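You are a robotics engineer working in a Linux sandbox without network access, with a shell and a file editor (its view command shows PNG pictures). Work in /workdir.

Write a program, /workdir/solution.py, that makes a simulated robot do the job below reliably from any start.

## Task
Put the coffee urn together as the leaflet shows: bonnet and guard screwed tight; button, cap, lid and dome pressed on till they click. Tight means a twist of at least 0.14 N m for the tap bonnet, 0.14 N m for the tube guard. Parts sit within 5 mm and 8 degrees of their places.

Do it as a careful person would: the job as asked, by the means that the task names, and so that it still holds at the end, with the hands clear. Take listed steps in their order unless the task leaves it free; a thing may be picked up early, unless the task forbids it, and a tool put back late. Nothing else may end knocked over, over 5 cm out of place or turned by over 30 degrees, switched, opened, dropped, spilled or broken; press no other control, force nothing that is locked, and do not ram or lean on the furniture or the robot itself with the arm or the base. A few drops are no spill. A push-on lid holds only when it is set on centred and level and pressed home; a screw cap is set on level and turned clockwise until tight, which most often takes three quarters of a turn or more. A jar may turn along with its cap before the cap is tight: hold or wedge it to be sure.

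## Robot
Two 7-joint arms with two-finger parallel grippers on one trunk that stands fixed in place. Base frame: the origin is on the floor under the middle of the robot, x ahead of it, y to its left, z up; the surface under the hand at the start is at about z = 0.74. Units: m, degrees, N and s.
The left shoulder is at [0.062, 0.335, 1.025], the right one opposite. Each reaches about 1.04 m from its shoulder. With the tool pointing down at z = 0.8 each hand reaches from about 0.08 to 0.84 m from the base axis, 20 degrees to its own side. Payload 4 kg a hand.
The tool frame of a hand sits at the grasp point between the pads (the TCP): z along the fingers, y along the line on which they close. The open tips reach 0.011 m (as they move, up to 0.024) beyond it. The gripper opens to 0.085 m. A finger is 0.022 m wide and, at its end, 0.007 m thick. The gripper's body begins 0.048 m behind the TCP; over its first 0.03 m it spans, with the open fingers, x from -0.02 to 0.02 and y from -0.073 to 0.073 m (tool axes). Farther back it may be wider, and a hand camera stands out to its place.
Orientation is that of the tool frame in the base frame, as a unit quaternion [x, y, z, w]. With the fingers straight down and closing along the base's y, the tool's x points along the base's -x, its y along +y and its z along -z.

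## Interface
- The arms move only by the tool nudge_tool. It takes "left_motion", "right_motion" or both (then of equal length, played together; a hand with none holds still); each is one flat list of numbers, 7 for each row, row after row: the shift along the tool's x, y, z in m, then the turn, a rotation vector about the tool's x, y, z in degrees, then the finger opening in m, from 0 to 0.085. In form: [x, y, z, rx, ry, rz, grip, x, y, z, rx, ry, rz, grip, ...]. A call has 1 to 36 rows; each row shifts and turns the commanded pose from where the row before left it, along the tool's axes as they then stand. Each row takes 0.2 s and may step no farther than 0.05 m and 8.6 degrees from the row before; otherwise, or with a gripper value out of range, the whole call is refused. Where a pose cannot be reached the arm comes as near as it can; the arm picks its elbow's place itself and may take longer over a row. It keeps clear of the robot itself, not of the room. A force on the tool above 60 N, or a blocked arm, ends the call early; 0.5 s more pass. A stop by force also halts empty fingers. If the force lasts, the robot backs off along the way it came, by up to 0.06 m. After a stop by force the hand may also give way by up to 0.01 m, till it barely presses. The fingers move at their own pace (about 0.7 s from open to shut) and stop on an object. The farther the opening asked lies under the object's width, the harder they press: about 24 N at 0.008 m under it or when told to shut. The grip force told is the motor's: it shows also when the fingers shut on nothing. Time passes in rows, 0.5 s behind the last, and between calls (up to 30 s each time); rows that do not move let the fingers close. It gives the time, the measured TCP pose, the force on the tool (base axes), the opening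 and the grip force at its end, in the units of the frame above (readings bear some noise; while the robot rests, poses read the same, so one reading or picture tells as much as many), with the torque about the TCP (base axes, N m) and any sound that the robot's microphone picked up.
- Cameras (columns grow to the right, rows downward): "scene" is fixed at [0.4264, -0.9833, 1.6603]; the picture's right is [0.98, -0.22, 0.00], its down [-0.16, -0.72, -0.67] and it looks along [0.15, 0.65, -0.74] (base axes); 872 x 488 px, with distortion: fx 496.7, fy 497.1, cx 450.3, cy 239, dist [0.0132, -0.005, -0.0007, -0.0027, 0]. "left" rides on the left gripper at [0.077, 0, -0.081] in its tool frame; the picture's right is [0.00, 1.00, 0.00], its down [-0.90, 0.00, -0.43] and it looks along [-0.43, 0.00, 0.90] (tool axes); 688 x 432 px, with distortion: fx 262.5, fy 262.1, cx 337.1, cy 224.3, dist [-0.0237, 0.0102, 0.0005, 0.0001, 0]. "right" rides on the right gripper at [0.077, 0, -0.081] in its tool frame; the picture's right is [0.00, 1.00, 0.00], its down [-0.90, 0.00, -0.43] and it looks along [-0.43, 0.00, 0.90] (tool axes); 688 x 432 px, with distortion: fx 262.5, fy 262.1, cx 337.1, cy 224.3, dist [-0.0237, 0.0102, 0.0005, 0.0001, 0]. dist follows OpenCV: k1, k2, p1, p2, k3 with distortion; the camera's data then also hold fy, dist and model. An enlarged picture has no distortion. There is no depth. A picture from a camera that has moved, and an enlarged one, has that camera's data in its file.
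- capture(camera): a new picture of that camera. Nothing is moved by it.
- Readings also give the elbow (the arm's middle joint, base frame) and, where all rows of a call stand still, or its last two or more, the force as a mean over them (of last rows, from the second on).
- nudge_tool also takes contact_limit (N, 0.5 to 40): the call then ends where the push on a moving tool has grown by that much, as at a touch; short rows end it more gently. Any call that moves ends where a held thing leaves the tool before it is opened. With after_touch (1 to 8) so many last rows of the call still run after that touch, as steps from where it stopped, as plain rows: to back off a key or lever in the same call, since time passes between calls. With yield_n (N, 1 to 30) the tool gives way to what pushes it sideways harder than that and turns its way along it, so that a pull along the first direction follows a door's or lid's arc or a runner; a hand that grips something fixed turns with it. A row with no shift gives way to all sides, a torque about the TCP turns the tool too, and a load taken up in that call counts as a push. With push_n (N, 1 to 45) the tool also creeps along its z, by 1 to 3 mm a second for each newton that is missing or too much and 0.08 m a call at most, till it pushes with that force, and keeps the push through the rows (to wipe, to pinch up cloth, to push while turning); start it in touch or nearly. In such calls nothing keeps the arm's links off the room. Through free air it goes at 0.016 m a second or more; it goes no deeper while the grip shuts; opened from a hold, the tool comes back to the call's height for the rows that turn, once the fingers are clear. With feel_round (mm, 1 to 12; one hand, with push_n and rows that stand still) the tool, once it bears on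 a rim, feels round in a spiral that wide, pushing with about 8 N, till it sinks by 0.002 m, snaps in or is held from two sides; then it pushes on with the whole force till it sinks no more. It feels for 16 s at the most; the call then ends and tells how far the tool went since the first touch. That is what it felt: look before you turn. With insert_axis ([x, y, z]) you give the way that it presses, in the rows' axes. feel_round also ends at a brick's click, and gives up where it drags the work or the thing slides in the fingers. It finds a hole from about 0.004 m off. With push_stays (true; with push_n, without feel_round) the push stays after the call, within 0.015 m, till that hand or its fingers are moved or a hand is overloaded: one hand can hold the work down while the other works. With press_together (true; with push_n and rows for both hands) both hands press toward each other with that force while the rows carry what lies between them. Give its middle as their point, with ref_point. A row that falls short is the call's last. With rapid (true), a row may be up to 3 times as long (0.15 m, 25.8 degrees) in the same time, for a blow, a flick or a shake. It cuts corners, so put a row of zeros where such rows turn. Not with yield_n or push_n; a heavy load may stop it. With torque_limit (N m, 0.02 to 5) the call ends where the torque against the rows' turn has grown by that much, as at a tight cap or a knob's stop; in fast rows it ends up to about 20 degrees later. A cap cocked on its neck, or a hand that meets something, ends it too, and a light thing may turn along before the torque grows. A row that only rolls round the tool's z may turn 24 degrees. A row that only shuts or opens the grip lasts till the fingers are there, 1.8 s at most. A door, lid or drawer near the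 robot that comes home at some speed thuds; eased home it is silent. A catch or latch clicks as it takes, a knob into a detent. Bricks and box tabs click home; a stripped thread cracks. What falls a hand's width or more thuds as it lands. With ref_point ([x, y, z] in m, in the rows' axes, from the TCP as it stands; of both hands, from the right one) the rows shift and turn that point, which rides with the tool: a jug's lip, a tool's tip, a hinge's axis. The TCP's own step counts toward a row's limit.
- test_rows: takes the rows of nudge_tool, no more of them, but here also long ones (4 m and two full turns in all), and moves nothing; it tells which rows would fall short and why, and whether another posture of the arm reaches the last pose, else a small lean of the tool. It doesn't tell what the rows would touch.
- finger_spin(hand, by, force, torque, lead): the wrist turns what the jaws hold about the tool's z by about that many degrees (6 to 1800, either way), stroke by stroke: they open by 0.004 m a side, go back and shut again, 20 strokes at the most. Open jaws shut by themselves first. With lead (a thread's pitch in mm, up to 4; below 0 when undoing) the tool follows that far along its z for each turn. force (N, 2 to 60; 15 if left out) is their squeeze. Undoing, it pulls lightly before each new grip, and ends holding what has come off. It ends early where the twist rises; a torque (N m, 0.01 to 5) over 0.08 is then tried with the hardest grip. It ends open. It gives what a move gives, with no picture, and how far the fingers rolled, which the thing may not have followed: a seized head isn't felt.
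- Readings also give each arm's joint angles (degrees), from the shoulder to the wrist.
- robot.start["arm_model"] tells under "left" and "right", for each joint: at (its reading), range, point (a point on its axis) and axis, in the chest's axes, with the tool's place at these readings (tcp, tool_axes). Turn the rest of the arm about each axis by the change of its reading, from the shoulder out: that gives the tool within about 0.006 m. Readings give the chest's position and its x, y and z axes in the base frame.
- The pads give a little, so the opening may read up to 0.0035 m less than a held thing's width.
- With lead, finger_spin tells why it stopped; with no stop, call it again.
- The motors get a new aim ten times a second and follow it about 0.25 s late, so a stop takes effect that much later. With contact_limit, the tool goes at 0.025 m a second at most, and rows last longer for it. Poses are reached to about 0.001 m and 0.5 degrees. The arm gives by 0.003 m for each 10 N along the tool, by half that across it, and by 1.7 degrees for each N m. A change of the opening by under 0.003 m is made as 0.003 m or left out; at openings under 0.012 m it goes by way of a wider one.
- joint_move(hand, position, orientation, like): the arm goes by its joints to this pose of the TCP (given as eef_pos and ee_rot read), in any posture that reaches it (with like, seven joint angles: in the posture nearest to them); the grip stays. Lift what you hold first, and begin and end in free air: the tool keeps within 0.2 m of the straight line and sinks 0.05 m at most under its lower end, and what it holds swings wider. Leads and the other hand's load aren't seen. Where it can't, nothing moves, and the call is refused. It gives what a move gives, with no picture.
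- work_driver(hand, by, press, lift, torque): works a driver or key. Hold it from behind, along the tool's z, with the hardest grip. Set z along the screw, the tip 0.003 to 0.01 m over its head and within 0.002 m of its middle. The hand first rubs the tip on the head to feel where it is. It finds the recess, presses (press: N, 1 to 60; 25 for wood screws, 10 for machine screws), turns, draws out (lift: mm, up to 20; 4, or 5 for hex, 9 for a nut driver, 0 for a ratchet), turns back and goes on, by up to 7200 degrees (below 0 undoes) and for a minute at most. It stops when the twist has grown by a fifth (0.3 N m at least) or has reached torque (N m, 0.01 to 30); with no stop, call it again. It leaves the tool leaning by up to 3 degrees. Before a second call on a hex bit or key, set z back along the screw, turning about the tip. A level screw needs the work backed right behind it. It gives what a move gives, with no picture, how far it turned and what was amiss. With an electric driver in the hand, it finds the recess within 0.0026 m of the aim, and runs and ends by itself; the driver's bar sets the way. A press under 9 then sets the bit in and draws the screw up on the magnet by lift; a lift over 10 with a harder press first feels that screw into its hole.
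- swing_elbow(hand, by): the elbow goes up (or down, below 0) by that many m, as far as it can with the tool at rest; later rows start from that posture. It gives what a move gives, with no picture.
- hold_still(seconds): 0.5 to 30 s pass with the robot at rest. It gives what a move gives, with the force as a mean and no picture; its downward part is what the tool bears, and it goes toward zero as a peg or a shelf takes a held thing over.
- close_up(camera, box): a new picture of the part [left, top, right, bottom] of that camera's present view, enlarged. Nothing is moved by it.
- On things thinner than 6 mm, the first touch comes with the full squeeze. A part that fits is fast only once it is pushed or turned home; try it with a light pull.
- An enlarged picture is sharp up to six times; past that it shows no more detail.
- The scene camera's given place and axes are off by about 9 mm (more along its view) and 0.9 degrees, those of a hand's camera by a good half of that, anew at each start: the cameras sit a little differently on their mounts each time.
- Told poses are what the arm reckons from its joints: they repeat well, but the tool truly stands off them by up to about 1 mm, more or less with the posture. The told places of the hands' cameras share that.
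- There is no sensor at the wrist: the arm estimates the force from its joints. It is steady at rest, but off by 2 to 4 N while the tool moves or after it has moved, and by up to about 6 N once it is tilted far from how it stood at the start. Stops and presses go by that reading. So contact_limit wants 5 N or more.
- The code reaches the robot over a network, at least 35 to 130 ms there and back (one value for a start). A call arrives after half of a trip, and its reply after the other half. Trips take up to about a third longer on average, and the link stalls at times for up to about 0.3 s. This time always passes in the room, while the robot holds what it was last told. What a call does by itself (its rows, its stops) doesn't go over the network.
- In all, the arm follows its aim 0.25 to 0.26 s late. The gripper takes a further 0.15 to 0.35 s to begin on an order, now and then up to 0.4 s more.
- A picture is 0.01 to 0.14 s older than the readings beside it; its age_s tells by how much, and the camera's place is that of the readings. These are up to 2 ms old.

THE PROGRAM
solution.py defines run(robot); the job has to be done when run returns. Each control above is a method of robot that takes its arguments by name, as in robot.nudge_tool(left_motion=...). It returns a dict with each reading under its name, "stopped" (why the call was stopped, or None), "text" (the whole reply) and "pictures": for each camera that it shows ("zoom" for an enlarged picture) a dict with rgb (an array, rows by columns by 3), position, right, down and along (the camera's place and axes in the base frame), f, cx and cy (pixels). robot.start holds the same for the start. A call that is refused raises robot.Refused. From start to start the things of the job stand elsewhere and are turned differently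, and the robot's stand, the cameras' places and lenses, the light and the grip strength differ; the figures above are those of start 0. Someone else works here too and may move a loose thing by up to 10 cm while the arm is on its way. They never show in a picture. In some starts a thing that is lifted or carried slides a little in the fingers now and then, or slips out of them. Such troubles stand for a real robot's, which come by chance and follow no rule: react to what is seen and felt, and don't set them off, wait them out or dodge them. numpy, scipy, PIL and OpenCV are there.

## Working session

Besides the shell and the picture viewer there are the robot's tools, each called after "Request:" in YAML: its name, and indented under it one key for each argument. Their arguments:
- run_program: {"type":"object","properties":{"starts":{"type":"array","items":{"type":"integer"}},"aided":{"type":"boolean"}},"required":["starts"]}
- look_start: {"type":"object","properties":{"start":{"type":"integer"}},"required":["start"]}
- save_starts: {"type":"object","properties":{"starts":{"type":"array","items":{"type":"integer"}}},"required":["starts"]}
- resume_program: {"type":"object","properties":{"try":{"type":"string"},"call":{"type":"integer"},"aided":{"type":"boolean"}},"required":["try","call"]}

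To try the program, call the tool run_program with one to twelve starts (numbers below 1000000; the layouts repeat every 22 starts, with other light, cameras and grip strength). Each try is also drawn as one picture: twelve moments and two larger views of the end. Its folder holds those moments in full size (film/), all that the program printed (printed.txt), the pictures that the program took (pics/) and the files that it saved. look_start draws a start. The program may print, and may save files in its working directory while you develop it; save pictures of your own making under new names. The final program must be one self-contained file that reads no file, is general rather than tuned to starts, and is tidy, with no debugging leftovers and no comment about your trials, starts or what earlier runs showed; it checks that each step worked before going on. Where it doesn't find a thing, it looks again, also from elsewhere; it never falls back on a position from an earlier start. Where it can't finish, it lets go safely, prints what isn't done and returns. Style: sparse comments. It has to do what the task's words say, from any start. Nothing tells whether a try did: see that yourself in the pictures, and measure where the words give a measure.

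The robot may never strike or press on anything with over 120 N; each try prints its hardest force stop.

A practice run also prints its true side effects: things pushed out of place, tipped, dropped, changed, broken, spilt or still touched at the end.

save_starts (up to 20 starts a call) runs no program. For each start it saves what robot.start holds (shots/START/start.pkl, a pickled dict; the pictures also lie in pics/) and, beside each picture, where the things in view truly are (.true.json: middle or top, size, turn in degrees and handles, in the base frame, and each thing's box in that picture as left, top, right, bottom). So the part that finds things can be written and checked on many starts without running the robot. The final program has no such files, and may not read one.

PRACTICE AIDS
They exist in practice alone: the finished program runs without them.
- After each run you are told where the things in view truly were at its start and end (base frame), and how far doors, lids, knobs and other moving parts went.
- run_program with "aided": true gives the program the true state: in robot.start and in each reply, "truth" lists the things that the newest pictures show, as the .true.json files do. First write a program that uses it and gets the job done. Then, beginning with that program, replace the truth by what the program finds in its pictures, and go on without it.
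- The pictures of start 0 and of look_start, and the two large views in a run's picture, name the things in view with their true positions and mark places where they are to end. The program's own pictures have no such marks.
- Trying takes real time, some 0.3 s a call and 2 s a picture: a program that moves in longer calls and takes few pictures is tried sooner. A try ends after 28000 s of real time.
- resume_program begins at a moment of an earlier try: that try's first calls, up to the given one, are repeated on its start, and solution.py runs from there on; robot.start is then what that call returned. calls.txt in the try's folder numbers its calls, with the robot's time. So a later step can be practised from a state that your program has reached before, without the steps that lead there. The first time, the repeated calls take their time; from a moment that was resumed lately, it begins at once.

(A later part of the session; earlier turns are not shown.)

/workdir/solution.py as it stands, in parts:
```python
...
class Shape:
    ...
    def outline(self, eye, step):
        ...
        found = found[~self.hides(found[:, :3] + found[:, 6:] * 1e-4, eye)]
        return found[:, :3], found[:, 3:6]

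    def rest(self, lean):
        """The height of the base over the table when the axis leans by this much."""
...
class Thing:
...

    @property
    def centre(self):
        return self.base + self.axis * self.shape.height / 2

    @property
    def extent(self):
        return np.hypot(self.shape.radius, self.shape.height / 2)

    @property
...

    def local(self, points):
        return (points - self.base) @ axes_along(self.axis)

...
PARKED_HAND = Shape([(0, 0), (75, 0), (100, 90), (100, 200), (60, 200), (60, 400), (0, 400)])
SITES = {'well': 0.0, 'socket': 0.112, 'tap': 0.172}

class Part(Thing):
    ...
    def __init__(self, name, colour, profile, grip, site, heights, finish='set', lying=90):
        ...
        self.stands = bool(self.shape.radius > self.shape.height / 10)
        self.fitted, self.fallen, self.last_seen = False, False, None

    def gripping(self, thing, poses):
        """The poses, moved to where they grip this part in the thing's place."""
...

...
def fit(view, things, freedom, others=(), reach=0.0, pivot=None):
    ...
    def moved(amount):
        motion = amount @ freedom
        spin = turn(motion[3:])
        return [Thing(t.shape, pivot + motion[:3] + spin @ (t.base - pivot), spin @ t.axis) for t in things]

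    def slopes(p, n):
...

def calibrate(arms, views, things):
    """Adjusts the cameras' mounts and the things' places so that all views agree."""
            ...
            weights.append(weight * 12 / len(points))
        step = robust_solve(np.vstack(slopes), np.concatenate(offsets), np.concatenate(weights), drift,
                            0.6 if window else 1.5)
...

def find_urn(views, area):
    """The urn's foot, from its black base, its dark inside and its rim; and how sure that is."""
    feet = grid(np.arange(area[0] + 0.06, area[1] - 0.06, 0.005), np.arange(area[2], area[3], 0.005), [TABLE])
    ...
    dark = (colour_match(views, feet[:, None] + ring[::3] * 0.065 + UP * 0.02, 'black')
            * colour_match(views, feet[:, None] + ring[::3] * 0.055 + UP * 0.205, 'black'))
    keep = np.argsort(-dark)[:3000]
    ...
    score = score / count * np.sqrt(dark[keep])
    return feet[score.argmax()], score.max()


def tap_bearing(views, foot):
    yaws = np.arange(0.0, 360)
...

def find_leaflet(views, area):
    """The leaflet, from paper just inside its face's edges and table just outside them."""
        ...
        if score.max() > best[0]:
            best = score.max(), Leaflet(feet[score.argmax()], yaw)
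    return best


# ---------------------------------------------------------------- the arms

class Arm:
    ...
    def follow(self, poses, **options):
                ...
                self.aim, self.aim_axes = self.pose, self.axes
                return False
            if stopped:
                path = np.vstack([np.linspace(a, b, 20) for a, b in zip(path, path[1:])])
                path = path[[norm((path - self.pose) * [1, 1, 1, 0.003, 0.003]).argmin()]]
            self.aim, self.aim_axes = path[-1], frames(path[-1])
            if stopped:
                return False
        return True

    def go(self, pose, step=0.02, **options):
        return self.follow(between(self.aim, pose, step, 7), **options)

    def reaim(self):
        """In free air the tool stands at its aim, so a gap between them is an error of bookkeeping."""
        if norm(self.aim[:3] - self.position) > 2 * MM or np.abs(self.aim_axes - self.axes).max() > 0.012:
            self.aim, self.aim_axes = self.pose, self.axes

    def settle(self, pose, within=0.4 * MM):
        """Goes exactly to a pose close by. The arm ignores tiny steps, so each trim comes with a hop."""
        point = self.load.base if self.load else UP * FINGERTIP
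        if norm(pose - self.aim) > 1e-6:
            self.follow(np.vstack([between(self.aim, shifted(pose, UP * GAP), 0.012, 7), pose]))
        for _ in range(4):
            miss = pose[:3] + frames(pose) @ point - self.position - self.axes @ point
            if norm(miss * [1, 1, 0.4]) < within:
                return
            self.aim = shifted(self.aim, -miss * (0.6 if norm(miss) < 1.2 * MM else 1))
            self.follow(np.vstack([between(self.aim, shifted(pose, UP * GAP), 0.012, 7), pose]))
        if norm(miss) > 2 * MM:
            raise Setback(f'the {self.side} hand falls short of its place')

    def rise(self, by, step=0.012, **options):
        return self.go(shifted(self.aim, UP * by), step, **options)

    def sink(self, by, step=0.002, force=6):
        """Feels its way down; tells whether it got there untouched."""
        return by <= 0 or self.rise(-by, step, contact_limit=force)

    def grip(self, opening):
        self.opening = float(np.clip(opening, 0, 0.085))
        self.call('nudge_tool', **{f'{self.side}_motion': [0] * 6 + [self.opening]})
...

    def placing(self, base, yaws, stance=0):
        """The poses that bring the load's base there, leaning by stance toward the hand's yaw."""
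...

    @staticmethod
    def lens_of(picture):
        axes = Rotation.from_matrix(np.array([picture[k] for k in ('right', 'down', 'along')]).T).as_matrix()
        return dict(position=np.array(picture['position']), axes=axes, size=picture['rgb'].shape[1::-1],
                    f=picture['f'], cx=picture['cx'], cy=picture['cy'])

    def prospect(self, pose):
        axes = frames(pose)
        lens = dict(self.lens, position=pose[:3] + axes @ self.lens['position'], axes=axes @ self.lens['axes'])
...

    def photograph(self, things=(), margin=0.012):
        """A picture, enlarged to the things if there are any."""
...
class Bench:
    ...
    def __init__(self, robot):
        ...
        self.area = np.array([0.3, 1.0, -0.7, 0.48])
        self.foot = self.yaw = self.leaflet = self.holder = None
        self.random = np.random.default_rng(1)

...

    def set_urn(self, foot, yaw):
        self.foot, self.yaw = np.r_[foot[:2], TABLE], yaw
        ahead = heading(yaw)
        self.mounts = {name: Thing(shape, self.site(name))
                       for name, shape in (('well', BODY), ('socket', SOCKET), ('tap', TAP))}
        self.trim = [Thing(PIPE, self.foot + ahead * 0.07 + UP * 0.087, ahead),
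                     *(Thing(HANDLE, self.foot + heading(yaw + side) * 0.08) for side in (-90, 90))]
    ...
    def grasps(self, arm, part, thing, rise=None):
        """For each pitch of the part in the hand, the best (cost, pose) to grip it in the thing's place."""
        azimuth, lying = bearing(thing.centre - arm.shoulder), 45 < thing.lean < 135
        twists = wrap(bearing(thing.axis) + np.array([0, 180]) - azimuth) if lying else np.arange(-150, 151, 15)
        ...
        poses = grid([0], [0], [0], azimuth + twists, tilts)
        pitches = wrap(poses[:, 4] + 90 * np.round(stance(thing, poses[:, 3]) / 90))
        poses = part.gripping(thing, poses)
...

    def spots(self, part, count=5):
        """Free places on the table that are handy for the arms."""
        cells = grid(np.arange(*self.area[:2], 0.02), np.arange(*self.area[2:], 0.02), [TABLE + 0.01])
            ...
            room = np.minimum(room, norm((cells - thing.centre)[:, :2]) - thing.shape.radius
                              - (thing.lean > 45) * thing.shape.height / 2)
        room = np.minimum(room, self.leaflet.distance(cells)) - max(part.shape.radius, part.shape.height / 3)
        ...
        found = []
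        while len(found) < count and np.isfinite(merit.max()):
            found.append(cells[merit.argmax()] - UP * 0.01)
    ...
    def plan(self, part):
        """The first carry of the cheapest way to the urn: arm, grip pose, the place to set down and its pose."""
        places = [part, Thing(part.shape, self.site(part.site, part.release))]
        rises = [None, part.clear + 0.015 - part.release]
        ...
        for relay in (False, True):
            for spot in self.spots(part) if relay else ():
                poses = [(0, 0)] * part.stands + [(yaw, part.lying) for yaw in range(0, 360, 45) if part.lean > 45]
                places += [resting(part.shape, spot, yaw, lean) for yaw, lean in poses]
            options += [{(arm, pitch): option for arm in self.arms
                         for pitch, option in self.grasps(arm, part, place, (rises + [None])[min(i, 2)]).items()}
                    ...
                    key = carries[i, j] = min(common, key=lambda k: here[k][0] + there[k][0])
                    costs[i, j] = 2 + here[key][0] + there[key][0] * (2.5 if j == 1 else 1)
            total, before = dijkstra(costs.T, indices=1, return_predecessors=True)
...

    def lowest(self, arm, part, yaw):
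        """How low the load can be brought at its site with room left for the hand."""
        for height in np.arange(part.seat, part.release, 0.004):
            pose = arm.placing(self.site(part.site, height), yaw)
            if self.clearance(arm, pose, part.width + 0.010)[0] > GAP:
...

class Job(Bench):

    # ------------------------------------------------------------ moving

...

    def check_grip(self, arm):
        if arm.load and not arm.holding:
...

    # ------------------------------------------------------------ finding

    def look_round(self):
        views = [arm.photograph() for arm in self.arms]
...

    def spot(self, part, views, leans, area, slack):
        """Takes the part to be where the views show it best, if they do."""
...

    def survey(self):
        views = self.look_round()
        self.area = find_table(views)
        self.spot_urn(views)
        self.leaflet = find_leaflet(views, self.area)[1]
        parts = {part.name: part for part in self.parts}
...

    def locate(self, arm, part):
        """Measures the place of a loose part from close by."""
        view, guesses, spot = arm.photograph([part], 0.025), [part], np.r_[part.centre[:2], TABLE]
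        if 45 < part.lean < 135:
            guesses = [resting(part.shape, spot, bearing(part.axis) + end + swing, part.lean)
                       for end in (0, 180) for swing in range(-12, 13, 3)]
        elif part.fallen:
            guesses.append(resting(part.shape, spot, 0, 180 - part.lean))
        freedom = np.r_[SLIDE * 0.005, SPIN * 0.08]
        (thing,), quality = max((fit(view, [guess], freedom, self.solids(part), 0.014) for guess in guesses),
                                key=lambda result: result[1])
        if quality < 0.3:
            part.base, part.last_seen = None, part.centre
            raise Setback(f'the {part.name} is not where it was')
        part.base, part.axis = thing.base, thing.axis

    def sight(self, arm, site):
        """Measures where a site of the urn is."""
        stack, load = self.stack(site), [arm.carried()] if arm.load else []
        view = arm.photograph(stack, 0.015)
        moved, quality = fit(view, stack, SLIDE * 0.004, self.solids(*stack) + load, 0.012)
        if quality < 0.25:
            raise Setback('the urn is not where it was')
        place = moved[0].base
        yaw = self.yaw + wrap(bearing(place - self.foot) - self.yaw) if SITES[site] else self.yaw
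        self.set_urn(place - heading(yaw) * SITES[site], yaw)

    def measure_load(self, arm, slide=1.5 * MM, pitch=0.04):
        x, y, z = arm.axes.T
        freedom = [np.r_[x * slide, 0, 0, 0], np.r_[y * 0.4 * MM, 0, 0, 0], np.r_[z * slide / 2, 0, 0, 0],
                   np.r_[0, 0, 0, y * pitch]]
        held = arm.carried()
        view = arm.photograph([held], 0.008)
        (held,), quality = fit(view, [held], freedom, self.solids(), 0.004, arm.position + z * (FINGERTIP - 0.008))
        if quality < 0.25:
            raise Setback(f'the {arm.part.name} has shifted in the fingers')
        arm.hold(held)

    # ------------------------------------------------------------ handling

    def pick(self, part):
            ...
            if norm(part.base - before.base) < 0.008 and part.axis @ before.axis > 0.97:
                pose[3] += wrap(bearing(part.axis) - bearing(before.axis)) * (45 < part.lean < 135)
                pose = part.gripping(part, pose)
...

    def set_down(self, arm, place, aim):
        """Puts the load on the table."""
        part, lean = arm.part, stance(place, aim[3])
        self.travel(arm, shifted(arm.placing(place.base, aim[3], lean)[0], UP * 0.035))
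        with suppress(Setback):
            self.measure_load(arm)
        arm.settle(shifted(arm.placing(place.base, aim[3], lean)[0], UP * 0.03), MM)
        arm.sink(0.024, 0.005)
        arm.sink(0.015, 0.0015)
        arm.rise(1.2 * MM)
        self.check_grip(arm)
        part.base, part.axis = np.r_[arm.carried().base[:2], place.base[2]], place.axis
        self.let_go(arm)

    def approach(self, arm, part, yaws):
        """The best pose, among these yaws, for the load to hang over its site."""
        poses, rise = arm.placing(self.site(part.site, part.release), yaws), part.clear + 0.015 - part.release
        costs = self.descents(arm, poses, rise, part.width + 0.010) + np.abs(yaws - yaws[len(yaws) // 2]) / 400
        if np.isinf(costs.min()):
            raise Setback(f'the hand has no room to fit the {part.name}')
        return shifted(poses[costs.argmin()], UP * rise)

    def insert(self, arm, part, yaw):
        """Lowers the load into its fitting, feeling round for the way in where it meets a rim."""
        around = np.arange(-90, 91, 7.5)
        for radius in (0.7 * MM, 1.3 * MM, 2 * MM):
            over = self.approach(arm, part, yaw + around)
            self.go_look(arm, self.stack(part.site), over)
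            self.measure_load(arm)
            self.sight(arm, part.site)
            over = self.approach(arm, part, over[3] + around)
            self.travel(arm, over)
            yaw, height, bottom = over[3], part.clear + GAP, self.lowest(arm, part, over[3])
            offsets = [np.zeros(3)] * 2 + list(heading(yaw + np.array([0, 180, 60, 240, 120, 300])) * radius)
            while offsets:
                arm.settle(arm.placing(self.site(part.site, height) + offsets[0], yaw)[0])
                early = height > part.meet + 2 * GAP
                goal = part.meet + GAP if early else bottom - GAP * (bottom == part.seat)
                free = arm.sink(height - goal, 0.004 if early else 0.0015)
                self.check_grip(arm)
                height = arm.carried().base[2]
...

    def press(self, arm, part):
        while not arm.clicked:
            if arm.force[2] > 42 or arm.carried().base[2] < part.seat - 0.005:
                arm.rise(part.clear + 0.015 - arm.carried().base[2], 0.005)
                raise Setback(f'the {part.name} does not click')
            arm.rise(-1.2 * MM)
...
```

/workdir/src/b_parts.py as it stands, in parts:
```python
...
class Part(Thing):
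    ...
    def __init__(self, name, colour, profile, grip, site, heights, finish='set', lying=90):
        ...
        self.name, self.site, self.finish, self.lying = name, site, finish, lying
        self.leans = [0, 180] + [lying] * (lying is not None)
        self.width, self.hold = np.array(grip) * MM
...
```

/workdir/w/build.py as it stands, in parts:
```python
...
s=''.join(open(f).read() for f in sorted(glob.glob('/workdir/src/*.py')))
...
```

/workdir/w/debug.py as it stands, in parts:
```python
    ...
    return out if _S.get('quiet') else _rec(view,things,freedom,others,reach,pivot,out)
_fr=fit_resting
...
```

View /workdir/w/v1.png

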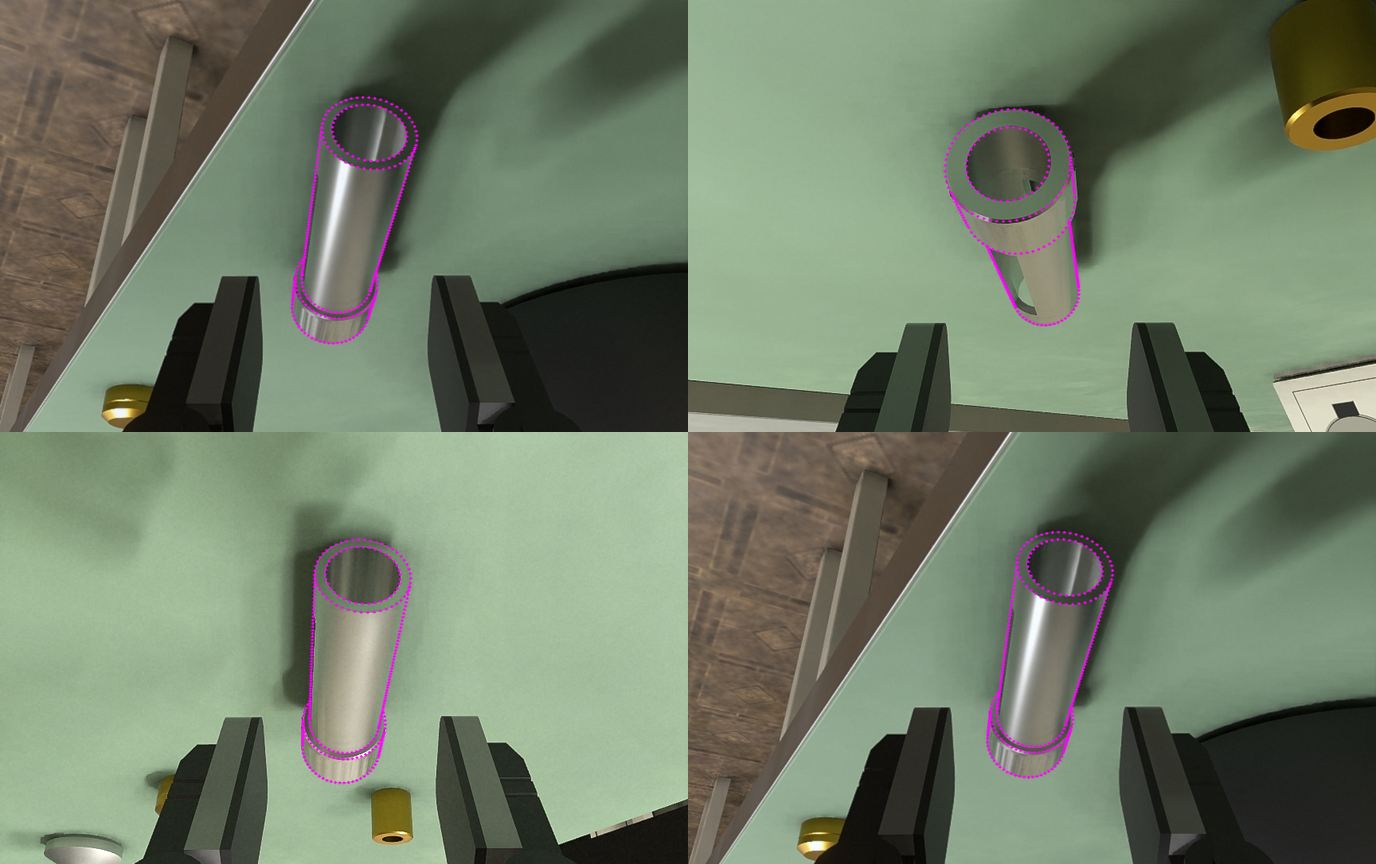

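```bash
cd /workdir; sed -i "s/^from fake import NAMES/exec([l for l in open('\/workdir\/w\/fake.py') if l.startswith('NAMES')][0])/" w/t_loc.py; python3 w/t_loc.py runs/017_start4/fits/006_sleeve_locate.pkl runs/017_start4/fits/005_sleeve_locate.pkl runs/015_start0/fits/020_guard_locate.pkl runs/015_start9/fits/020_guard_locate.pkl runs/015_start4/fits/033_guard_locate.pkl runs/015_start[049]/fits/*_{button,cap,bonnet,plunger,stem}_locate.pkl && python3 -c "
import cv2; i=cv2.imread('w/v1.png'); cv2.imwrite('w/v1.png',i[:432])"
```

```text
ns/017_start4/fits/006_sleeve_locate.pkl q0.62 err [-0.1  0.9 -0.1] lean 90 90 yaw 90.2 1.0s
ns/017_start4/fits/005_sleeve_locate.pkl q0.57 err [ 0.4 -1.2  0. ] lean 180 0 yaw -93.0 1.0s
uns/015_start0/fits/020_guard_locate.pkl q0.54 err [ 0.4 -2.2  0.3] lean 92 92 yaw -0.3 2.0s
uns/015_start9/fits/020_guard_locate.pkl q0.52 err [ 0.4 -1.4  0.3] lean 92 92 yaw 91.7 2.5s
uns/015_start4/fits/033_guard_locate.pkl q0.49 err [-1.4  0.2  0.3] lean 92 92 yaw -0.3 2.0s
ns/015_start0/fits/012_button_locate.pkl q0.80 err [-2.1 -0.9  0.5] lean 0 0 yaw -1.0 1.4s
ns/015_start4/fits/010_button_locate.pkl q0.04 err [ 12.9 -57.4   3. ] lean 90 0 yaw -167.8 1.4s
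ns/015_start4/fits/011_button_locate.pkl q0.79 err [-0.6 -1.8  0.5] lean 0 0 yaw -112.0 1.6s
ns/015_start9/fits/010_button_locate.pkl q0.72 err [-2.3  0.5  0.5] lean 0 0 yaw -10.0 1.3s
runs/015_start4/fits/041_cap_locate.pkl q0.68 err [-1.6 -1.2  0.5] lean 0 0 yaw 140.0 1.2s
ns/015_start0/fits/005_bonnet_locate.pkl q0.49 err [-0.8  0.3  0.5] lean 0 0 yaw 20.0 1.2s
ns/015_start0/fits/006_bonnet_locate.pkl q0.00 err [41.2 49.3  0.5] lean 0 0 yaw 21.0 1.3s
ns/015_start0/fits/007_bonnet_locate.pkl q0.41 err [-1.1 -1.6  0.5] lean 0 0 yaw 21.0 1.5s
ns/015_start4/fits/005_bonnet_locate.pkl q0.57 err [-1.  -1.7  0.5] lean 0 0 yaw 95.0 1.6s
ns/015_start9/fits/005_bonnet_locate.pkl q0.42 err [-1.5 -0.4  0.5] lean 0 0 yaw 70.0 1.4s
s/015_start0/fits/001_plunger_locate.pkl q0.69 err [-1.6  0.1  0. ] lean 0 0 yaw 32.0 1.4s
s/015_start4/fits/001_plunger_locate.pkl q0.75 err [ 0.3 -2.1  0. ] lean 0 0 yaw 100.0 2.2s
s/015_start9/fits/001_plunger_locate.pkl q0.70 err [-1.2  0.8  0. ] lean 0 0 yaw -13.0 2.1s
runs/015_start4/fits/045_stem_locate.pkl q0.68 err [-1.2 -1.3  0. ] lean 0 0 yaw -37.0 2.6s
```

View /workdir/w/v1.png

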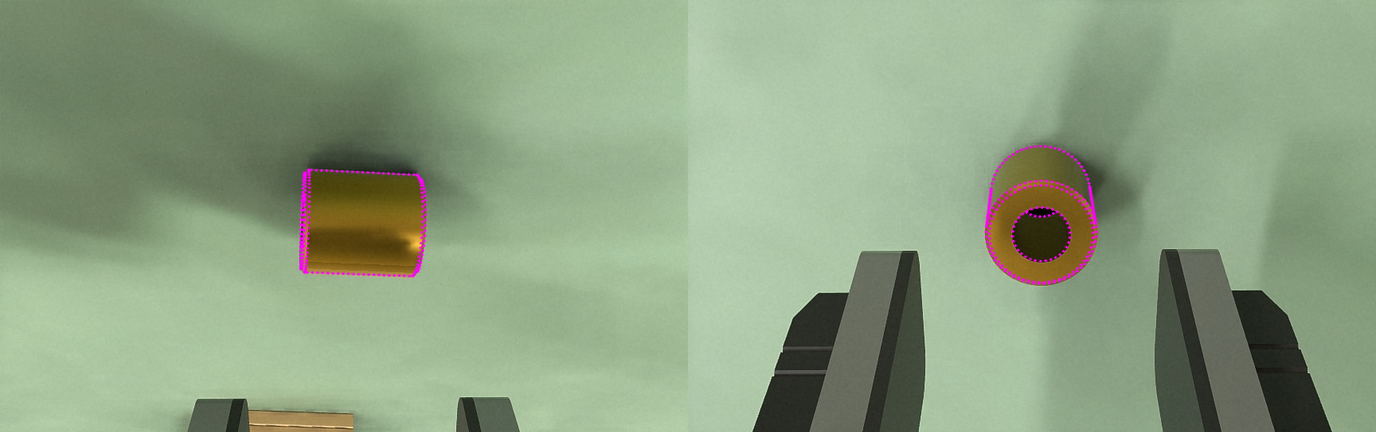

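```bash
cd /workdir; ls runs/017_start4/pics | head -60 | tr '\n' ' '; grep -n "plan right" runs/017_start4/log.txt | cut -c1-100
```

```text
399_zoom.json 399_zoom.png 400_left.json 400_left.png 401_right.json 401_right.png 404_zoom.json 404_zoom.png 412_zoom.json 412_zoom.png 413_zoom.json 413_zoom.png 430_zoom.json 430_zoom.png 433_zoom.json 433_zoom.png 443_zoom.json 443_zoom.png 445_zoom.json 445_zoom.png 447_zoom.json 447_zoom.png 450_zoom.json 450_zoom.png 452_zoom.json 452_zoom.png 454_zoom.json 454_zoom.png 456_zoom.json 456_zoom.png 458_zoom.json 458_zoom.png 461_zoom.json 461_zoom.png 463_zoom.json 463_zoom.png 465_zoom.json 465_zoom.png 468_zoom.json 468_zoom.png 470_zoom.json 470_zoom.png 472_zoom.json 472_zoom.png 474_zoom.json 474_zoom.png 476_zoom.json 476_zoom.png 478_zoom.json 478_zoom.png 480_zoom.json 480_zoom.png 482_zoom.json 482_zoom.png 485_zoom.json 485_zoom.png 487_zoom.json 487_zoom.png 489_zoom.json 489_zoom.png 4:2 t0 < plan right [-19.6  10. ] None [26.6 10. ] cpu0.2
47:30 t698 < plan right [97.3 10. ] None [26.5 10. ] cpu0.2
70:47 t725 < plan right [-150.  -40.] [445.  60.   0.] [-44.1  50. ] cpu1.4
99:55 t745 < plan right [-150.  -40.] [445.  60.   0.] [-44.1  50. ] cpu1.4
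129:64 t767 < plan right [-150.  -40.] [445.  60.   0.] [-44.1  50. ] cpu1.4
158:72 t787 < plan right [-150.  -40.] [445.  60.   0.] [-44.1  50. ] cpu1.4
187:80 t809 < plan right [-150.  -40.] [445.  60.   0.] [-44.1  50. ] cpu1.4
216:88 t830 < plan right [ 30. -30.] [445.  60.   0.] [-59.1  60. ] cpu1.4
246:97 t849 < plan right [-150.  -40.] [445.  60.   0.] [-44.1  50. ] cpu1.4
275:105 t870 < plan right [-150.  -40.] [445.  60.   0.] [-44.1  50. ] cpu1.4
305:114 t892 < plan right [-150.  -40.] [445.  60.   0.] [-44.1  50. ] cpu1.3
```

```bash
cd /workdir; cat > w/t_fall.py <<'E'
import sys; sys.path.insert(0,'/workdir/w')
from fake import *
names=sys.argv[1].split(','); rng=np.random.default_rng(int(sys.argv[2]))
for name in names:
  res=[]
  for k in range(20):
    j=world(k)
    for p in j.parts:
        if p.name.startswith(name.rstrip('^')): break
        p.base,p.axis,p.fitted=j.site(p.site,p.seat),UP,True
    lean=180 if name.endswith('^') else p.lying
    while True:
        c=np.r_[p.base[:2]+rng.normal(0,0.06,2),TABLE]; r=resting(p.shape,c,rng.uniform(0,360),lean); h=r.hull()
        if j.inset(h).min()>0 and all(t.distance(h).min()>0.002 and t.distance(r.centre[None])[0]>0.002 for t in j.solids(p)) and j.leaflet.distance(h).min()>0: break
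    p.base,p.axis=r.base,r.axis; s=''
    try:
        for hop in range(7):
            arm,pose,place,aim=j.plan(p); s+=' %s%.0f/%.0f'%(arm.side[0].upper(),pose[4],aim[4])
            if not place: break
            p.base,p.axis=place.base,place.axis
        else: s+=' LOOP'
    except Setback as e: s+=' FAIL'
    res.append('%d:%s'%(k,s))
  print(name,sum('FAIL' in s or 'LOOP' in s for s in res),'|'.join(res))
E
(python3 w/t_fall.py sight,stem,plunger,cap 1 > w/o1.txt & python3 w/t_fall.py 'sleeve,bonnet^,dome,button' 2 > w/o2.txt; wait; cat w/o1.txt w/o2.txt)
```

```text
sight 3 0: R0/0 R-40/50|1: R0/0 R-40/50|2: R40/-50|3: R-40/50|4: R0/0 L-40/50|5: R-40/50|6: R-10/-10 R-40/50|7: R10/10 R-40/50|8: R10/10 L-40/50|9: R-40/50|10: L-30/60|11: R10/10 R-40/50|12: R10/10 R-40/50|13: FAIL|14: R-10/-10 R-40/50|15: R-40/50|16: R-40/50|17: FAIL|18: FAIL|19: R0/0 R-40/50
stem 2 0: R0/0 L-30/60 R0/0|1: R-40/50 R20/20|2: R-30/60 R10/10|3: R-10/-10 R-40/50 R0/0|4: R-40/50 R10/10|5: R-40/50 R0/0|6: R-30/60 R10/10|7: L0/0 R-30/60 R20/20|8: R0/0 R-30/60 R20/20|9: R-10/-10 R-40/50 R10/10|10: R-10/-10 R-30/60 R10/10|11: R0/0 L-30/60 R10/10|12: R-40/50 R20/20|13: R-40/50 R10/10|14: FAIL|15: R-10/-10 R-40/50 R20/20|16: R40/-50 R20/20|17: R10/10 R-40/50 R20/20|18: R-40/50 R20/20|19: FAIL
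plunger 0 0: R-30/60 R10/10|1: R-30/60 R0/0|2: R-40/50 R0/0|3: R10/10 R-30/60 R0/0|4: L-30/60 L0/0|5: R0/0 R-40/50|6: R0/0 L-30/60 R0/0|7: R0/0 L-30/60 R0/0|8: L-30/60 L0/0|9: R10/10 R-30/60 R0/0|10: R-30/60 R20/20|11: R-10/-10 L-30/60 R0/0|12: R-30/60 R0/0|13: R-30/60 R0/0|14: R0/0 L60/-30 R0/0|15: L10/10 L-30/60 R0/0|16: R50/-40 R0/0|17: R0/0 R-30/60|18: R-40/50 R0/0|19: R-20/-20 R-30/60 R10/10
cap 1 0: R-40/50 R10/10|1: FAIL|2: R-40/50|3: R-40/50 R0/0|4: R0/0 L-40/50|5: L-30/60|6: R-30/60 R0/0|7: R0/0 R-40/50|8: L-30/60|9: R0/0 L-40/50|10: R-30/60|11: R-40/50|12: R-30/60 R0/0|13: R-40/-40 R-40/50|14: R-30/60|15: R-40/50|16: R0/0 R-40/50|17: R-30/60 R20/20|18: R0/0 R-40/50|19: R-30/60
sleeve 2 0: R-30/60 R0/0|1: R-30/60 R20/20|2: L-30/60 R10/10|3: R-40/50 R0/0|4: R-30/60 R10/10|5: R-40/50 R0/0|6: R-40/50 R0/0|7: FAIL|8: FAIL|9: R-40/50 R10/10|10: R0/0 R-30/60 R0/0|11: R-30/60 R10/10|12: R-30/60 R10/10|13: R0/0 L-30/60 R0/0|14: R-30/60 R0/0|15: R0/0 L60/-30 R10/10|16: R-30/60 R10/10|17: R-40/50 R10/10|18: L60/60 L-30/60 R10/10|19: L50/50 L60/-30 R0/0
bonnet^ 1 0: R60/-30 R-40/50|1: R60/-30 L60/-30 R0/0|2: R-40/50 R60/-30|3: R-40/50 L-30/60 R0/0|4: FAIL|5: L60/-30 L-40/50|6: R60/-30 R60/-30|7: R-30/60 L-30/60 R0/0|8: L60/-30 L-40/50|9: R-40/50 L-30/60 L0/0|10: R-30/60 R-30/60|11: R60/-30 R60/-30|12: R60/-30 L60/-30 R0/0|13: R-40/50 R-40/50|14: R60/-30 R-40/50|15: R60/-30 L-30/60 R0/0|16: R60/-30 R-40/50|17: R-30/60 R-30/60|18: R-40/50 R-30/60 R0/0|19: R50/-40 R-40/50
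dome 2 0: L0/0 L-30/60 R0/0|1: L50/-40 R20/20|2: L-30/60|3: L-30/60 R0/0|4: R-40/-40 R-30/60 R10/10|5: L-30/60 R0/0|6: R-30/60 R10/10|7: FAIL|8: R0/0 R-40/50|9: L-30/60|10: L-10/-10 L-40/50|11: R-30/60 R10/10|12: FAIL|13: R-30/60 R10/10|14: L50/-40 R0/0|15: R0/0 R-30/60 R10/10|16: R60/-30 R20/20|17: R-30/-30 L60/-30 R10/10|18: L-40/50 R10/10|19: R-30/60 R0/0
button 2 0: R-40/50|1: R-40/50|2: R-30/60 R0/0|3: R-40/50 R0/0|4: L0/0 R60/-30|5: R-30/60|6: R10/10 R60/-30|7: R-30/60 R0/0|8: R-40/50 L0/0|9: R0/0 R60/-30|10: R-30/60|11: R-10/-10 R60/-30|12: R-30/60 R0/0|13: FAIL|14: L50/-40 R0/0|15: R60/-30|16: R0/0 R60/-30|17: FAIL|18: R-40/50 R0/0|19: R-30/60
```

```bash
cd /workdir && python3 - <<'E'
exec(open('/workdir/w/ed.py').read())
# ---- geometry
sub('a','''    def local(self, points):''','''    @property
    def lies(self):
        return 45 < self.lean < 135

    def turned(self, pivot, spin, shift=0.0):
        return Thing(self.shape, pivot + shift + turn(spin) @ (self.base - pivot), turn(spin) @ self.axis)

    def local(self, points):''')
# ---- vision
sub('c','''        spin = turn(motion[3:])
        return [Thing(t.shape, pivot + motion[:3] + spin @ (t.base - pivot), spin @ t.axis) for t in things]
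''','''        return [thing.turned(pivot, motion[3:], motion[:3]) for thing in things]
''')
swap('c','def fit_resting(','def calibrate(','''def best_fit(view, guesses, freedom, others, reach, pivot=None):
    """The best fit that any of the ten likeliest guesses at one thing leads to."""
    def promise(guess):
        points, normals, _ = view.outline([guess], others)
        return view.likely_shifts(points, normals, reach, 1)[1] if len(points) > 11 else -1

    fits = [fit(view, [guess], freedom, others, reach, pivot) for guess in sorted(guesses, key=promise)[-10:]]
    (thing,), quality = max(fits, key=lambda result: result[1])
    return thing, quality


''')
sub('c','''        step = robust_solve(np.vstack(slopes), np.concatenate(offsets)''','''        if not slopes:
            raise Setback('the parts are not to be seen')
        step = robust_solve(np.vstack(slopes), np.concatenate(offsets)''')
sub('c','''def find_urn(views, area):
    """The urn's foot, from its black base, its dark inside and its rim; and how sure that is."""''','''def find_urn(views, area, inside):
    """The urn's foot, from its black base, the colour inside it and its rim."""''')
sub('c',"UP * 0.205, 'black'))","UP * 0.205, inside))")
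sub('c','''    return feet[score.argmax()], score.max()
''','''    if score.max() < 0.08:
        raise Setback('the urn is not to be seen')
    return feet[score.argmax()]
''')
swap('c','def tap_bearing(','def find_leaflet(','''def tap_bearing(views, foot, tops):
    """The bearing of the tap, from the handles, the pipe and the topmost thing at each site on the pipe."""
    yaws = np.arange(0.0, 360)
    ahead, side = heading(yaws)[:, None], heading(yaws + 90)[:, None]
    pad = grid([-0.013, 0, 0.013], [-0.097, -0.085, 0.085, 0.097])
    score = colour_match(views, foot + ahead * pad[:, :1] + side * pad[:, 1:] + UP * 0.168, 'black')
    score += colour_match(views, foot + ahead * np.linspace(0.13, 0.18, 8)[:, None] + UP * 0.087, 'steel')
    for site, top in tops.items():
        ring = heading(np.arange(0, 360, 60.0)) * 0.005 + UP * (top.base[2] - TABLE + top.shape.height - 0.006)
        score += colour_match(views, foot + ahead * SITES[site] + ring, top.shape.colour) * (top is not TAP)
    return yaws[score.argmax()]


'''.replace(" * (top is not TAP)",""))
sub('c','''Leaflet(feet[score.argmax()], yaw)
    return best
''','''Leaflet(feet[score.argmax()], yaw)
    if not best[0]:
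        raise Setback('the leaflet is not to be seen')
    return best[1]
''')
# ---- parts
sub('b',"self.fitted, self.fallen, self.last_seen = False, False, None","self.fitted, self.done, self.fallen, self.last_seen = False, False, False, None")
sub('b','''    def gripping(self''','''    def lose(self, where, fallen):
        self.base, self.fitted, self.last_seen, self.fallen = None, False, where, fallen

    def gripping(self''')
sub('b',"self.leans = [0, 180] + [lying] * (lying is not None)","self.leans = [0] + [lying] * (lying is not None) + [180] * (name != 'sleeve')")
# ---- arm
swap('d',"    def placing(self","    @staticmethod\n    def lens_of",'''    def placing(self, place, yaws):
        """The poses, one for each yaw, that bring the load to a thing's place."""
        yaws, pitch = np.atleast_1d(yaws), np.degrees(np.arctan2(self.load.axis[0], -self.load.axis[2]))
        poses = np.c_[np.zeros((len(yaws), 3)), yaws, wrap(pitch - stance(place, yaws))]
        poses[:, :3] = place.base - frames(poses) @ self.load.base
        return poses

''')
sub('d','''    def photograph(self''','''    def bearings(self, thing):
        """The hand's yaws that suit a grip on the thing."""
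        azimuth = bearing(thing.centre - self.shoulder)
        along = wrap(bearing(thing.axis) + np.array([0, 180]) - azimuth)
        return azimuth + (along if thing.lies else np.arange(-150, 151, 15))

    def photograph(self''')
# ---- plan
swap('e',"        azimuth, lying = bearing(thing.centre - arm.shoulder)","        pitches = wrap(","        poses = grid([0], [0], [0], arm.bearings(thing), np.arange(-50, 61, 10))\n")
sub('e','''    def set_urn(self''','''    def berth(self, part, height):
        return Thing(part.shape, self.site(part.site, height))

    def set_urn(self''')
sub('e','''    def spots(self, part, count=5):
        """Free places on the table that are handy for the arms."""''','''    def rests(self, part, lying):
        """Ways for the part to stand, or also to lie, at free places that are handy for the arms."""''')
sub('e',"(thing.lean > 45) * thing.shape.height / 2","thing.lies * thing.shape.height / 2")
sub('e',"while len(found) < count and","while len(found) < 5 and")
sub('e','''        return found

    def plan''','''        poses = [(0, 0)] * part.stands + [(yaw, part.lying) for yaw in range(0, 360, 45) if lying and part.lying]
        return [resting(part.shape, spot, *pose) for spot in found for pose in poses]

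    def plan''')
sub('e',"places = [part, Thing(part.shape, self.site(part.site, part.release))]","places = [part, self.berth(part, part.release)]")
swap('e',"            for spot in self.spots(part) if relay else ():","            options += [","            places += self.rests(part, part.lean > 45) if relay else []\n")
sub('e',"there[key][0] * (2.5 if j == 1 else 1)","there[key][0] * (1.5 + there[key][0] if j == 1 else 1)")
sub('e',"pose = arm.placing(self.site(part.site, height), yaw)","pose = arm.placing(self.berth(part, height), yaw)")
sub('e','''    def lowest(self''','''    def lay_by(self, arm):
        """The easiest place on the table for the load as it is held, and the pose for it."""
        options = []
        for place in self.rests(arm.part, True):
            poses = arm.placing(place, arm.bearings(place))
            costs = self.descents(arm, poses, 0.04, arm.part.width + 0.010) + 3 * place.lies
            options.append((costs.min(), place, poses[costs.argmin()]))
        cost, place, pose = min(options, key=lambda option: option[0], default=(np.inf, None, None))
        if np.isinf(cost):
            raise Setback(f'there is no room to put the {arm.part.name} down')
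        return place, pose

    def approach(self, arm, yaw):
        """The best pose, near this yaw, for the load to hang over its site."""
        part, twists = arm.part, np.arange(-90, 91, 7.5)
        poses, rise = arm.placing(self.berth(part, part.release), yaw + twists), part.clear + 0.015 - part.release
        costs = self.descents(arm, poses, rise, part.width + 0.010) + np.abs(twists) / 400
        if np.isinf(costs.min()):
            raise Setback(f'the hand has no room to fit the {part.name}')
        return shifted(poses[costs.argmin()], UP * rise)

    def lowest(self''')
sub('e',"self.foot = self.yaw = self.leaflet = self.holder = None","self.foot = self.yaw = self.leaflet = self.holder = None\n        self.mounts, self.trim = {name: Thing(shape, UP * TABLE) for name, shape in MOUNTS.items()}, []")
sub('e',"""        self.mounts = {name: Thing(shape, self.site(name))
                       for name, shape in (('well', BODY), ('socket', SOCKET), ('tap', TAP))}
""","""        self.mounts = {name: Thing(shape, self.site(name)) for name, shape in MOUNTS.items()}
""")
sub('b',"SITES = {","MOUNTS = {'well': BODY, 'socket': SOCKET, 'tap': TAP}\nSITES = {")
# ---- job
swap('f',"    def check_grip(self","    # ------------------------------------------------------------ finding",'''    @staticmethod
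    def check_grip(arm):
        if arm.load and not arm.holding:
            arm.part.lose(arm.carried().centre, fallen=True)
            arm.load = None
            raise Setback(f'the {arm.part.name} slipped out of the fingers')

''')
swap('f',"    def look_round(self","    def spot(self",'''    def look_round(self, vary=True):
        views = [arm.photograph() for arm in self.arms]
        for arm in self.arms:
            for pose in LOOKOUTS[arm.side]:
                with suppress(Setback):
                    self.travel(arm, pose + vary * self.random.uniform(-1, 1, 5) * [0.04, 0.04, 0, 20, 0])
                    views.append(arm.photograph())
        return views

    def spot_urn(self, views):
        foot = find_urn(views, self.area, 'steel' if len(self.stack('well')) > 3 else 'black')
        self.set_urn(foot, tap_bearing(views, foot, {site: self.stack(site)[-1] for site in ('socket', 'tap')}))
        self.urn_lost = False

''')
sub('f',"""    def survey(self):
        views = self.look_round()
""","""    def survey(self):
        views = self.look_round(vary=self.foot is not None)
""")
sub('f',"find_leaflet(views, self.area)[1]","find_leaflet(views, self.area)")
swap('f',"    def locate(self","    # ------------------------------------------------------------ handling",'''    def locate(self, arm, part):
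        """Measures the place of a loose part from close by."""
        view, others = arm.photograph([part], 0.025), self.solids(part)
        spot = np.r_[part.centre[:2], part.base[2] - part.shape.rest(part.lean)]
        freedom, fits = np.r_[SLIDE * 0.005, SPIN * 0.004 / part.extent], []
        for lean in part.leans if part.fallen else [part.lean]:
            yaws = np.arange(0, 360, 0.13 / part.extent) if 45 < lean < 135 else [0]
            fits.append(best_fit(view, [resting(part.shape, spot, yaw, lean) for yaw in yaws], freedom, others, 0.014))
        seen, quality = max(fits, key=lambda result: result[1])
        if quality < 0.3:
            part.lose(part.centre, part.fallen)
            raise Setback(f'the {part.name} is not where it was')
        part.base, part.axis = seen.base, seen.axis

    def sight(self, arm, site):
        """Measures where a site of the urn is."""
        stack, load = self.stack(site), [arm.carried()] if arm.load else []
        view = arm.photograph(stack, 0.015)
        moved, quality = fit(view, stack, SLIDE * 0.004, self.solids(*stack) + load, 0.012)
        if quality < 0.25:
            self.urn_lost = True
            raise Setback('the urn is not where it was')
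        place = moved[0].base
        yaw = self.yaw + wrap(bearing(place - self.foot) - self.yaw) if SITES[site] else self.yaw
        self.set_urn(place - heading(yaw) * SITES[site], yaw)

    def measure_load(self, arm):
        """Measures how the load sits between the pads, where it may have slid or pivoted."""
        (x, y, z), held, others = arm.axes.T, arm.carried(), self.solids()
        freedom = [np.r_[x * 1.5 * MM, 0, 0, 0], np.r_[y * 0.4 * MM, 0, 0, 0], np.r_[z * MM, 0, 0, 0],
                   np.r_[0, 0, 0, y * 0.04]]
        view, pivot = arm.photograph([held], 0.012), arm.position + z * (FINGERTIP - 0.008)
        seen, quality = best_fit(view, [held], freedom, others, 0.004, pivot)
        if quality < 0.45:
            guesses = [held.turned(pivot, y * pitch, z * slide)
                       for pitch, slide in grid(np.arange(-0.5, 0.51, 0.05), [-0.004, 0, 0.004, 0.008])]
            other, better = best_fit(view, guesses, freedom, others, 0.006, pivot)
            if better > quality + 0.08:
                seen, quality = other, better
        if quality < 0.25:
            raise Setback(f'the {arm.part.name} has shifted in the fingers')
        arm.hold(seen)

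    def inspect(self, arm, part, height):
        """Looks at the part's site, from up to three sides, for the part near this height."""
        berth, pose = self.berth(part, height), shifted(arm.pose, UP * 0.005)
        for twist in (0, 50, -50):
            with suppress(Setback):
                self.go_look(arm, [berth], pose + [0, 0, 0.02 * abs(twist) / 50, twist, 0])
                view = arm.photograph([berth], 0.015)
                seen, quality = best_fit(view, [berth], np.eye(6)[:3] * 0.002, self.solids(part), 0.005)
                if quality > 0.25 and norm((seen.base - berth.base)[:2]) < 0.005:
                    return seen
        return None

''')
sub('f',"pose[3] += wrap(bearing(part.axis) - bearing(before.axis)) * (45 < part.lean < 135)","pose[3] += wrap(bearing(part.axis) - bearing(before.axis)) * part.lies")
swap('f',"    def set_down(self","    def press(self",'''    def set_down(self, arm, place, aim):
        """Puts the load on the table."""
        self.travel(arm, shifted(arm.placing(place, aim[3])[0], UP * 0.035))
        with suppress(Setback):
            self.measure_load(arm)
        arm.settle(shifted(arm.placing(place, aim[3])[0], UP * 0.03), MM)
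        arm.sink(0.024, 0.005)
        arm.sink(0.015, 0.0015)
        arm.rise(1.2 * MM)
        self.check_grip(arm)
        arm.part.base, arm.part.axis = np.r_[arm.carried().base[:2], place.base[2]], place.axis
        self.let_go(arm)

    def insert(self, arm, part, yaw):
        """Lowers the load into its fitting, feeling round for the way in where it meets a rim."""
        for radius in (0.7 * MM, 1.3 * MM, 2 * MM):
            over = self.approach(arm, yaw)
            self.go_look(arm, self.stack(part.site), over)
            self.measure_load(arm)
            self.sight(arm, part.site)
            over = self.approach(arm, over[3])
            self.travel(arm, over)
            yaw, height, bottom = over[3], part.clear + GAP, self.lowest(arm, part, over[3])
            offsets = [np.zeros(3)] * 2 + list(heading(yaw + np.array([0, 180, 60, 240, 120, 300])) * radius)
            while offsets:
                arm.settle(shifted(arm.placing(self.berth(part, height), yaw)[0], offsets[0]))
                early = height > part.meet + 2 * GAP
                goal = part.meet + GAP if early else bottom - GAP * (bottom == part.seat)
                free = arm.sink(height - goal, 0.004 if early else 0.0015)
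                self.check_grip(arm)
                height = arm.carried().base[2]
                if height < part.entered:
                    return
                if not free:
                    offsets.pop(0)
                    height += GAP
                    arm.rise(GAP)
            arm.rise(over[2] - arm.position[2], 0.005)
        raise Setback(f'the {part.name} does not go in')

''')
sub('f','''                arm.rise(part.clear + 0.015 - arm.carried().base[2], 0.005)
                raise Setback(f'the {part.name} does not click')''','''                raise Setback(f'the {part.name} does not click')''')
sub('f',"    def press(self, arm, part):","    @staticmethod\n    def press(arm, part):")
swap('f',"        return False\n\n    def inspect(self",None,'''        return False

    def attach(self, arm, part, yaw):
        """Fits the load, lets it go and looks whether it sits."""
        arm.clicked = False
        self.insert(arm, part, yaw)
        if part.finish == 'press':
            self.press(arm, part)
        height = arm.carried().base[2] if part.finish == 'screw' else part.seat
        part.base, part.axis, part.fitted = self.site(part.site, height), UP, True
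        self.let_go(arm)
        seen = self.inspect(arm, part, height)
        if seen is None:
            part.lose(part.centre, fallen=True)
            raise Setback(f'the {part.name} is not to be seen in its place')
        if seen.base[2] > height + 0.005:
            part.base, part.fitted = seen.base, False
            raise Setback(f'the {part.name} sits too high')

    def lift_clear(self):
        """Draws a load up out of whatever it was being fitted to."""
        for arm in self.arms:
            if arm.load and norm((arm.carried().base - self.site(arm.part.site))[:2]) < 0.01:
                arm.rise(max(0, arm.part.clear + 0.015 - arm.carried().base[2]), 0.005)

    def advance(self, part, regrip):
        """Takes the next step that the part needs."""
        arm = next((arm for arm in self.arms if arm.load), None)
        if self.urn_lost:
            self.spot_urn(self.look_round())
        elif arm and regrip:
            self.set_down(arm, *self.lay_by(arm))
        elif arm:
            self.attach(arm, part, arm.pose[3])
        elif part.base is None:
            self.search(part)
        elif not part.fitted:
            arm, place, aim = self.pick(part)
            if place:
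                self.set_down(arm, place, aim)
            else:
                self.attach(arm, part, aim[3])
        else:
            if part.finish == 'screw':
                self.tighten(part)
            part.done = True

    def install(self, part):
        setbacks = 0
        for _ in range(30):
            try:
                self.advance(part, regrip=setbacks % 2 == 0)
            except Setback as setback:
                print(f'Trying again: {setback}.')
                setbacks += 1
                self.lift_clear()
            if part.done:
                return
            if setbacks > 11:
                break
        raise Setback(f'the {part.name} could not be fitted')

    def prepare(self):
        for _ in range(3):
            try:
                return self.survey()
            except Setback as setback:
                print(f'Looking again: {setback}.')
        raise Setback('the things on the table could not be made out')

    def withdraw(self):
        for arm in self.arms:
            if arm.load:
                with suppress(Setback):
                    self.set_down(arm, *self.lay_by(arm))
            if arm.load:
                arm.sink(0.4, 0.005)
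                self.let_go(arm)
        for arm in self.arms:
            with suppress(Setback):
                self.drive(arm, arm.park)


def run(robot):
    job = Job(robot)
    try:
        job.prepare()
        for part in job.parts:
            job.install(part)
    except (Setback, robot.Refused) as setback:
        print(f'Stopping: {setback}.')
    job.withdraw()
    undone = [part.name for part in job.parts if not part.done]
    print(f'Not done: {", ".join(undone)}.' if undone else 'The urn is together.')
''')
sub('f',"class Job(Bench):\n","class Job(Bench):\n    urn_lost = False\n")
# ---- debug
D='/workdir/w/debug.py'
swap(D,"_fr=fit_resting","def _rec(","""_fr=best_fit
def best_fit(view,guesses,freedom,others,reach,pivot=None):
    _S['quiet']=1; r=_fr(view,guesses,freedom,others,reach,pivot); _S['quiet']=0
    _rec(view,[min(guesses,key=lambda g:norm(g.base-r[0].base)+0.02*norm(g.axis-r[0].axis))],freedom,others,reach,pivot,([r[0]],r[1])); return r
""")
sub(D,"_wrap('inspect',lambda j,r,arm,p:_err(p,p.name))","_wrap('inspect',lambda j,r,arm,p,h:r and _err(r,p.name))")
sub(D,"for _n in('insert','press','tighten'","for _n in('insert','tighten'")
sub(D,"j.install=lambda p: None if any(p is q for q in done) else inst(p)","j.install=lambda p: setattr(p,'done',True) if any(p is q for q in done) else inst(p)")
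sub(D,"j.set_urn(d['foot'],d['yaw']);","j.set_urn(d['foot'],d['yaw']); j.untangled=1;")
K='/workdir/w/fake.py'
sub(K,"arm.placing(place.base,aim[3],stance(place,aim[3]))","arm.placing(place,aim[3])")
sub(K,"j.approach(arm,p,aim[3]+np.arange(-90,91,7.5))","j.approach(arm,aim[3])")
E
python3 w/build.py /workdir/runs/015_start4/state_351.pkl && python3 w/fake.py 1 12 | cut -c1-300; python3 -m pyflakes solution.py 2>&1 | head
```

```text
1608 lines
1 t11 plun R10|bonn R0 [R5 188]|butt R0|sigh R0|guar R-40/50 R0 [R10 188]|cap R0|stem R20|slee R20|bask R20|spre L30 R20|lid L0 R20|dome R20
12 t10 plun R0|bonn R0 [R5 188]|butt R0|sigh R0|guar R-40/50 R0 [R10 188]|cap R0|stem R20|slee R10|bask R20|spre L30|lid L0 R10|dome R20
python3.13: No module named pyflakes
```

Request:
resume_program:
  try: "015_start4"
  call: 351
  aided: true

```text
start 4: the program ran to its end; ended at 915 s after 190 calls; force stops 0; side effects: none; picture: runs/018_start4/film.png
truly, at the start (base frame, m): urn body middle [0.58, -0.05, 0.842], turned -90.0 degrees; tap plunger middle [0.389, 0.062, 0.765], turned -100.0 degrees; sight tube middle [0.668, -0.364, 0.787], turned -68.0 degrees; pump stem middle [0.565, -0.242, 0.804], turned 37.0 degrees; spacer sleeve middle [0.461, -0.388, 0.75], turned 93.0 degrees; coffee basket middle [0.738, 0.172, 0.76], turned 107.0 degrees; spreader plate middle [0.63, 0.359, 0.749], turned 82.0 degrees; tap bonnet middle [0.672, -0.258, 0.747], turned -95.0 degrees; tap button middle [0.455, -0.207, 0.749], turned 115.0 degrees; tube guard middle [0.54, -0.488, 0.752], turned -64.0 degrees; guard cap middle [0.542, -0.355, 0.747], turned -140.0 degrees; urn lid middle [0.472, 0.292, 0.76], turned 177.0 degrees; lid dome middle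 [0.387, -0.094, 0.754], turned -17.0 degrees; tube holder middle [0.668, -0.364, 0.751], turned -68.0 degrees
truly, at the end (base frame, m): urn body middle [0.577, -0.05, 0.842], turned -90.0 degrees; sight tube middle [0.519, -0.05, 0.878], turned -64.0 degrees; spreader plate middle [0.629, -0.049, 0.93], turned 108.0 degrees; tap bonnet middle [0.459, -0.049, 0.843], turned -63.0 degrees; tap button middle [0.459, -0.049, 0.867], turned 152.0 degrees; tube guard middle [0.519, -0.049, 0.88], turned 140.0 degrees; urn lid middle [0.631, -0.05, 0.958], turned -137.0 degrees; lid dome middle [0.631, -0.05, 0.983], turned -73.0 degrees; tube holder middle [0.668, -0.364, 0.751], turned -68.0 degrees
The urn is together.
calls 190, robot time 915, cpu 12, mem 151 MB
```

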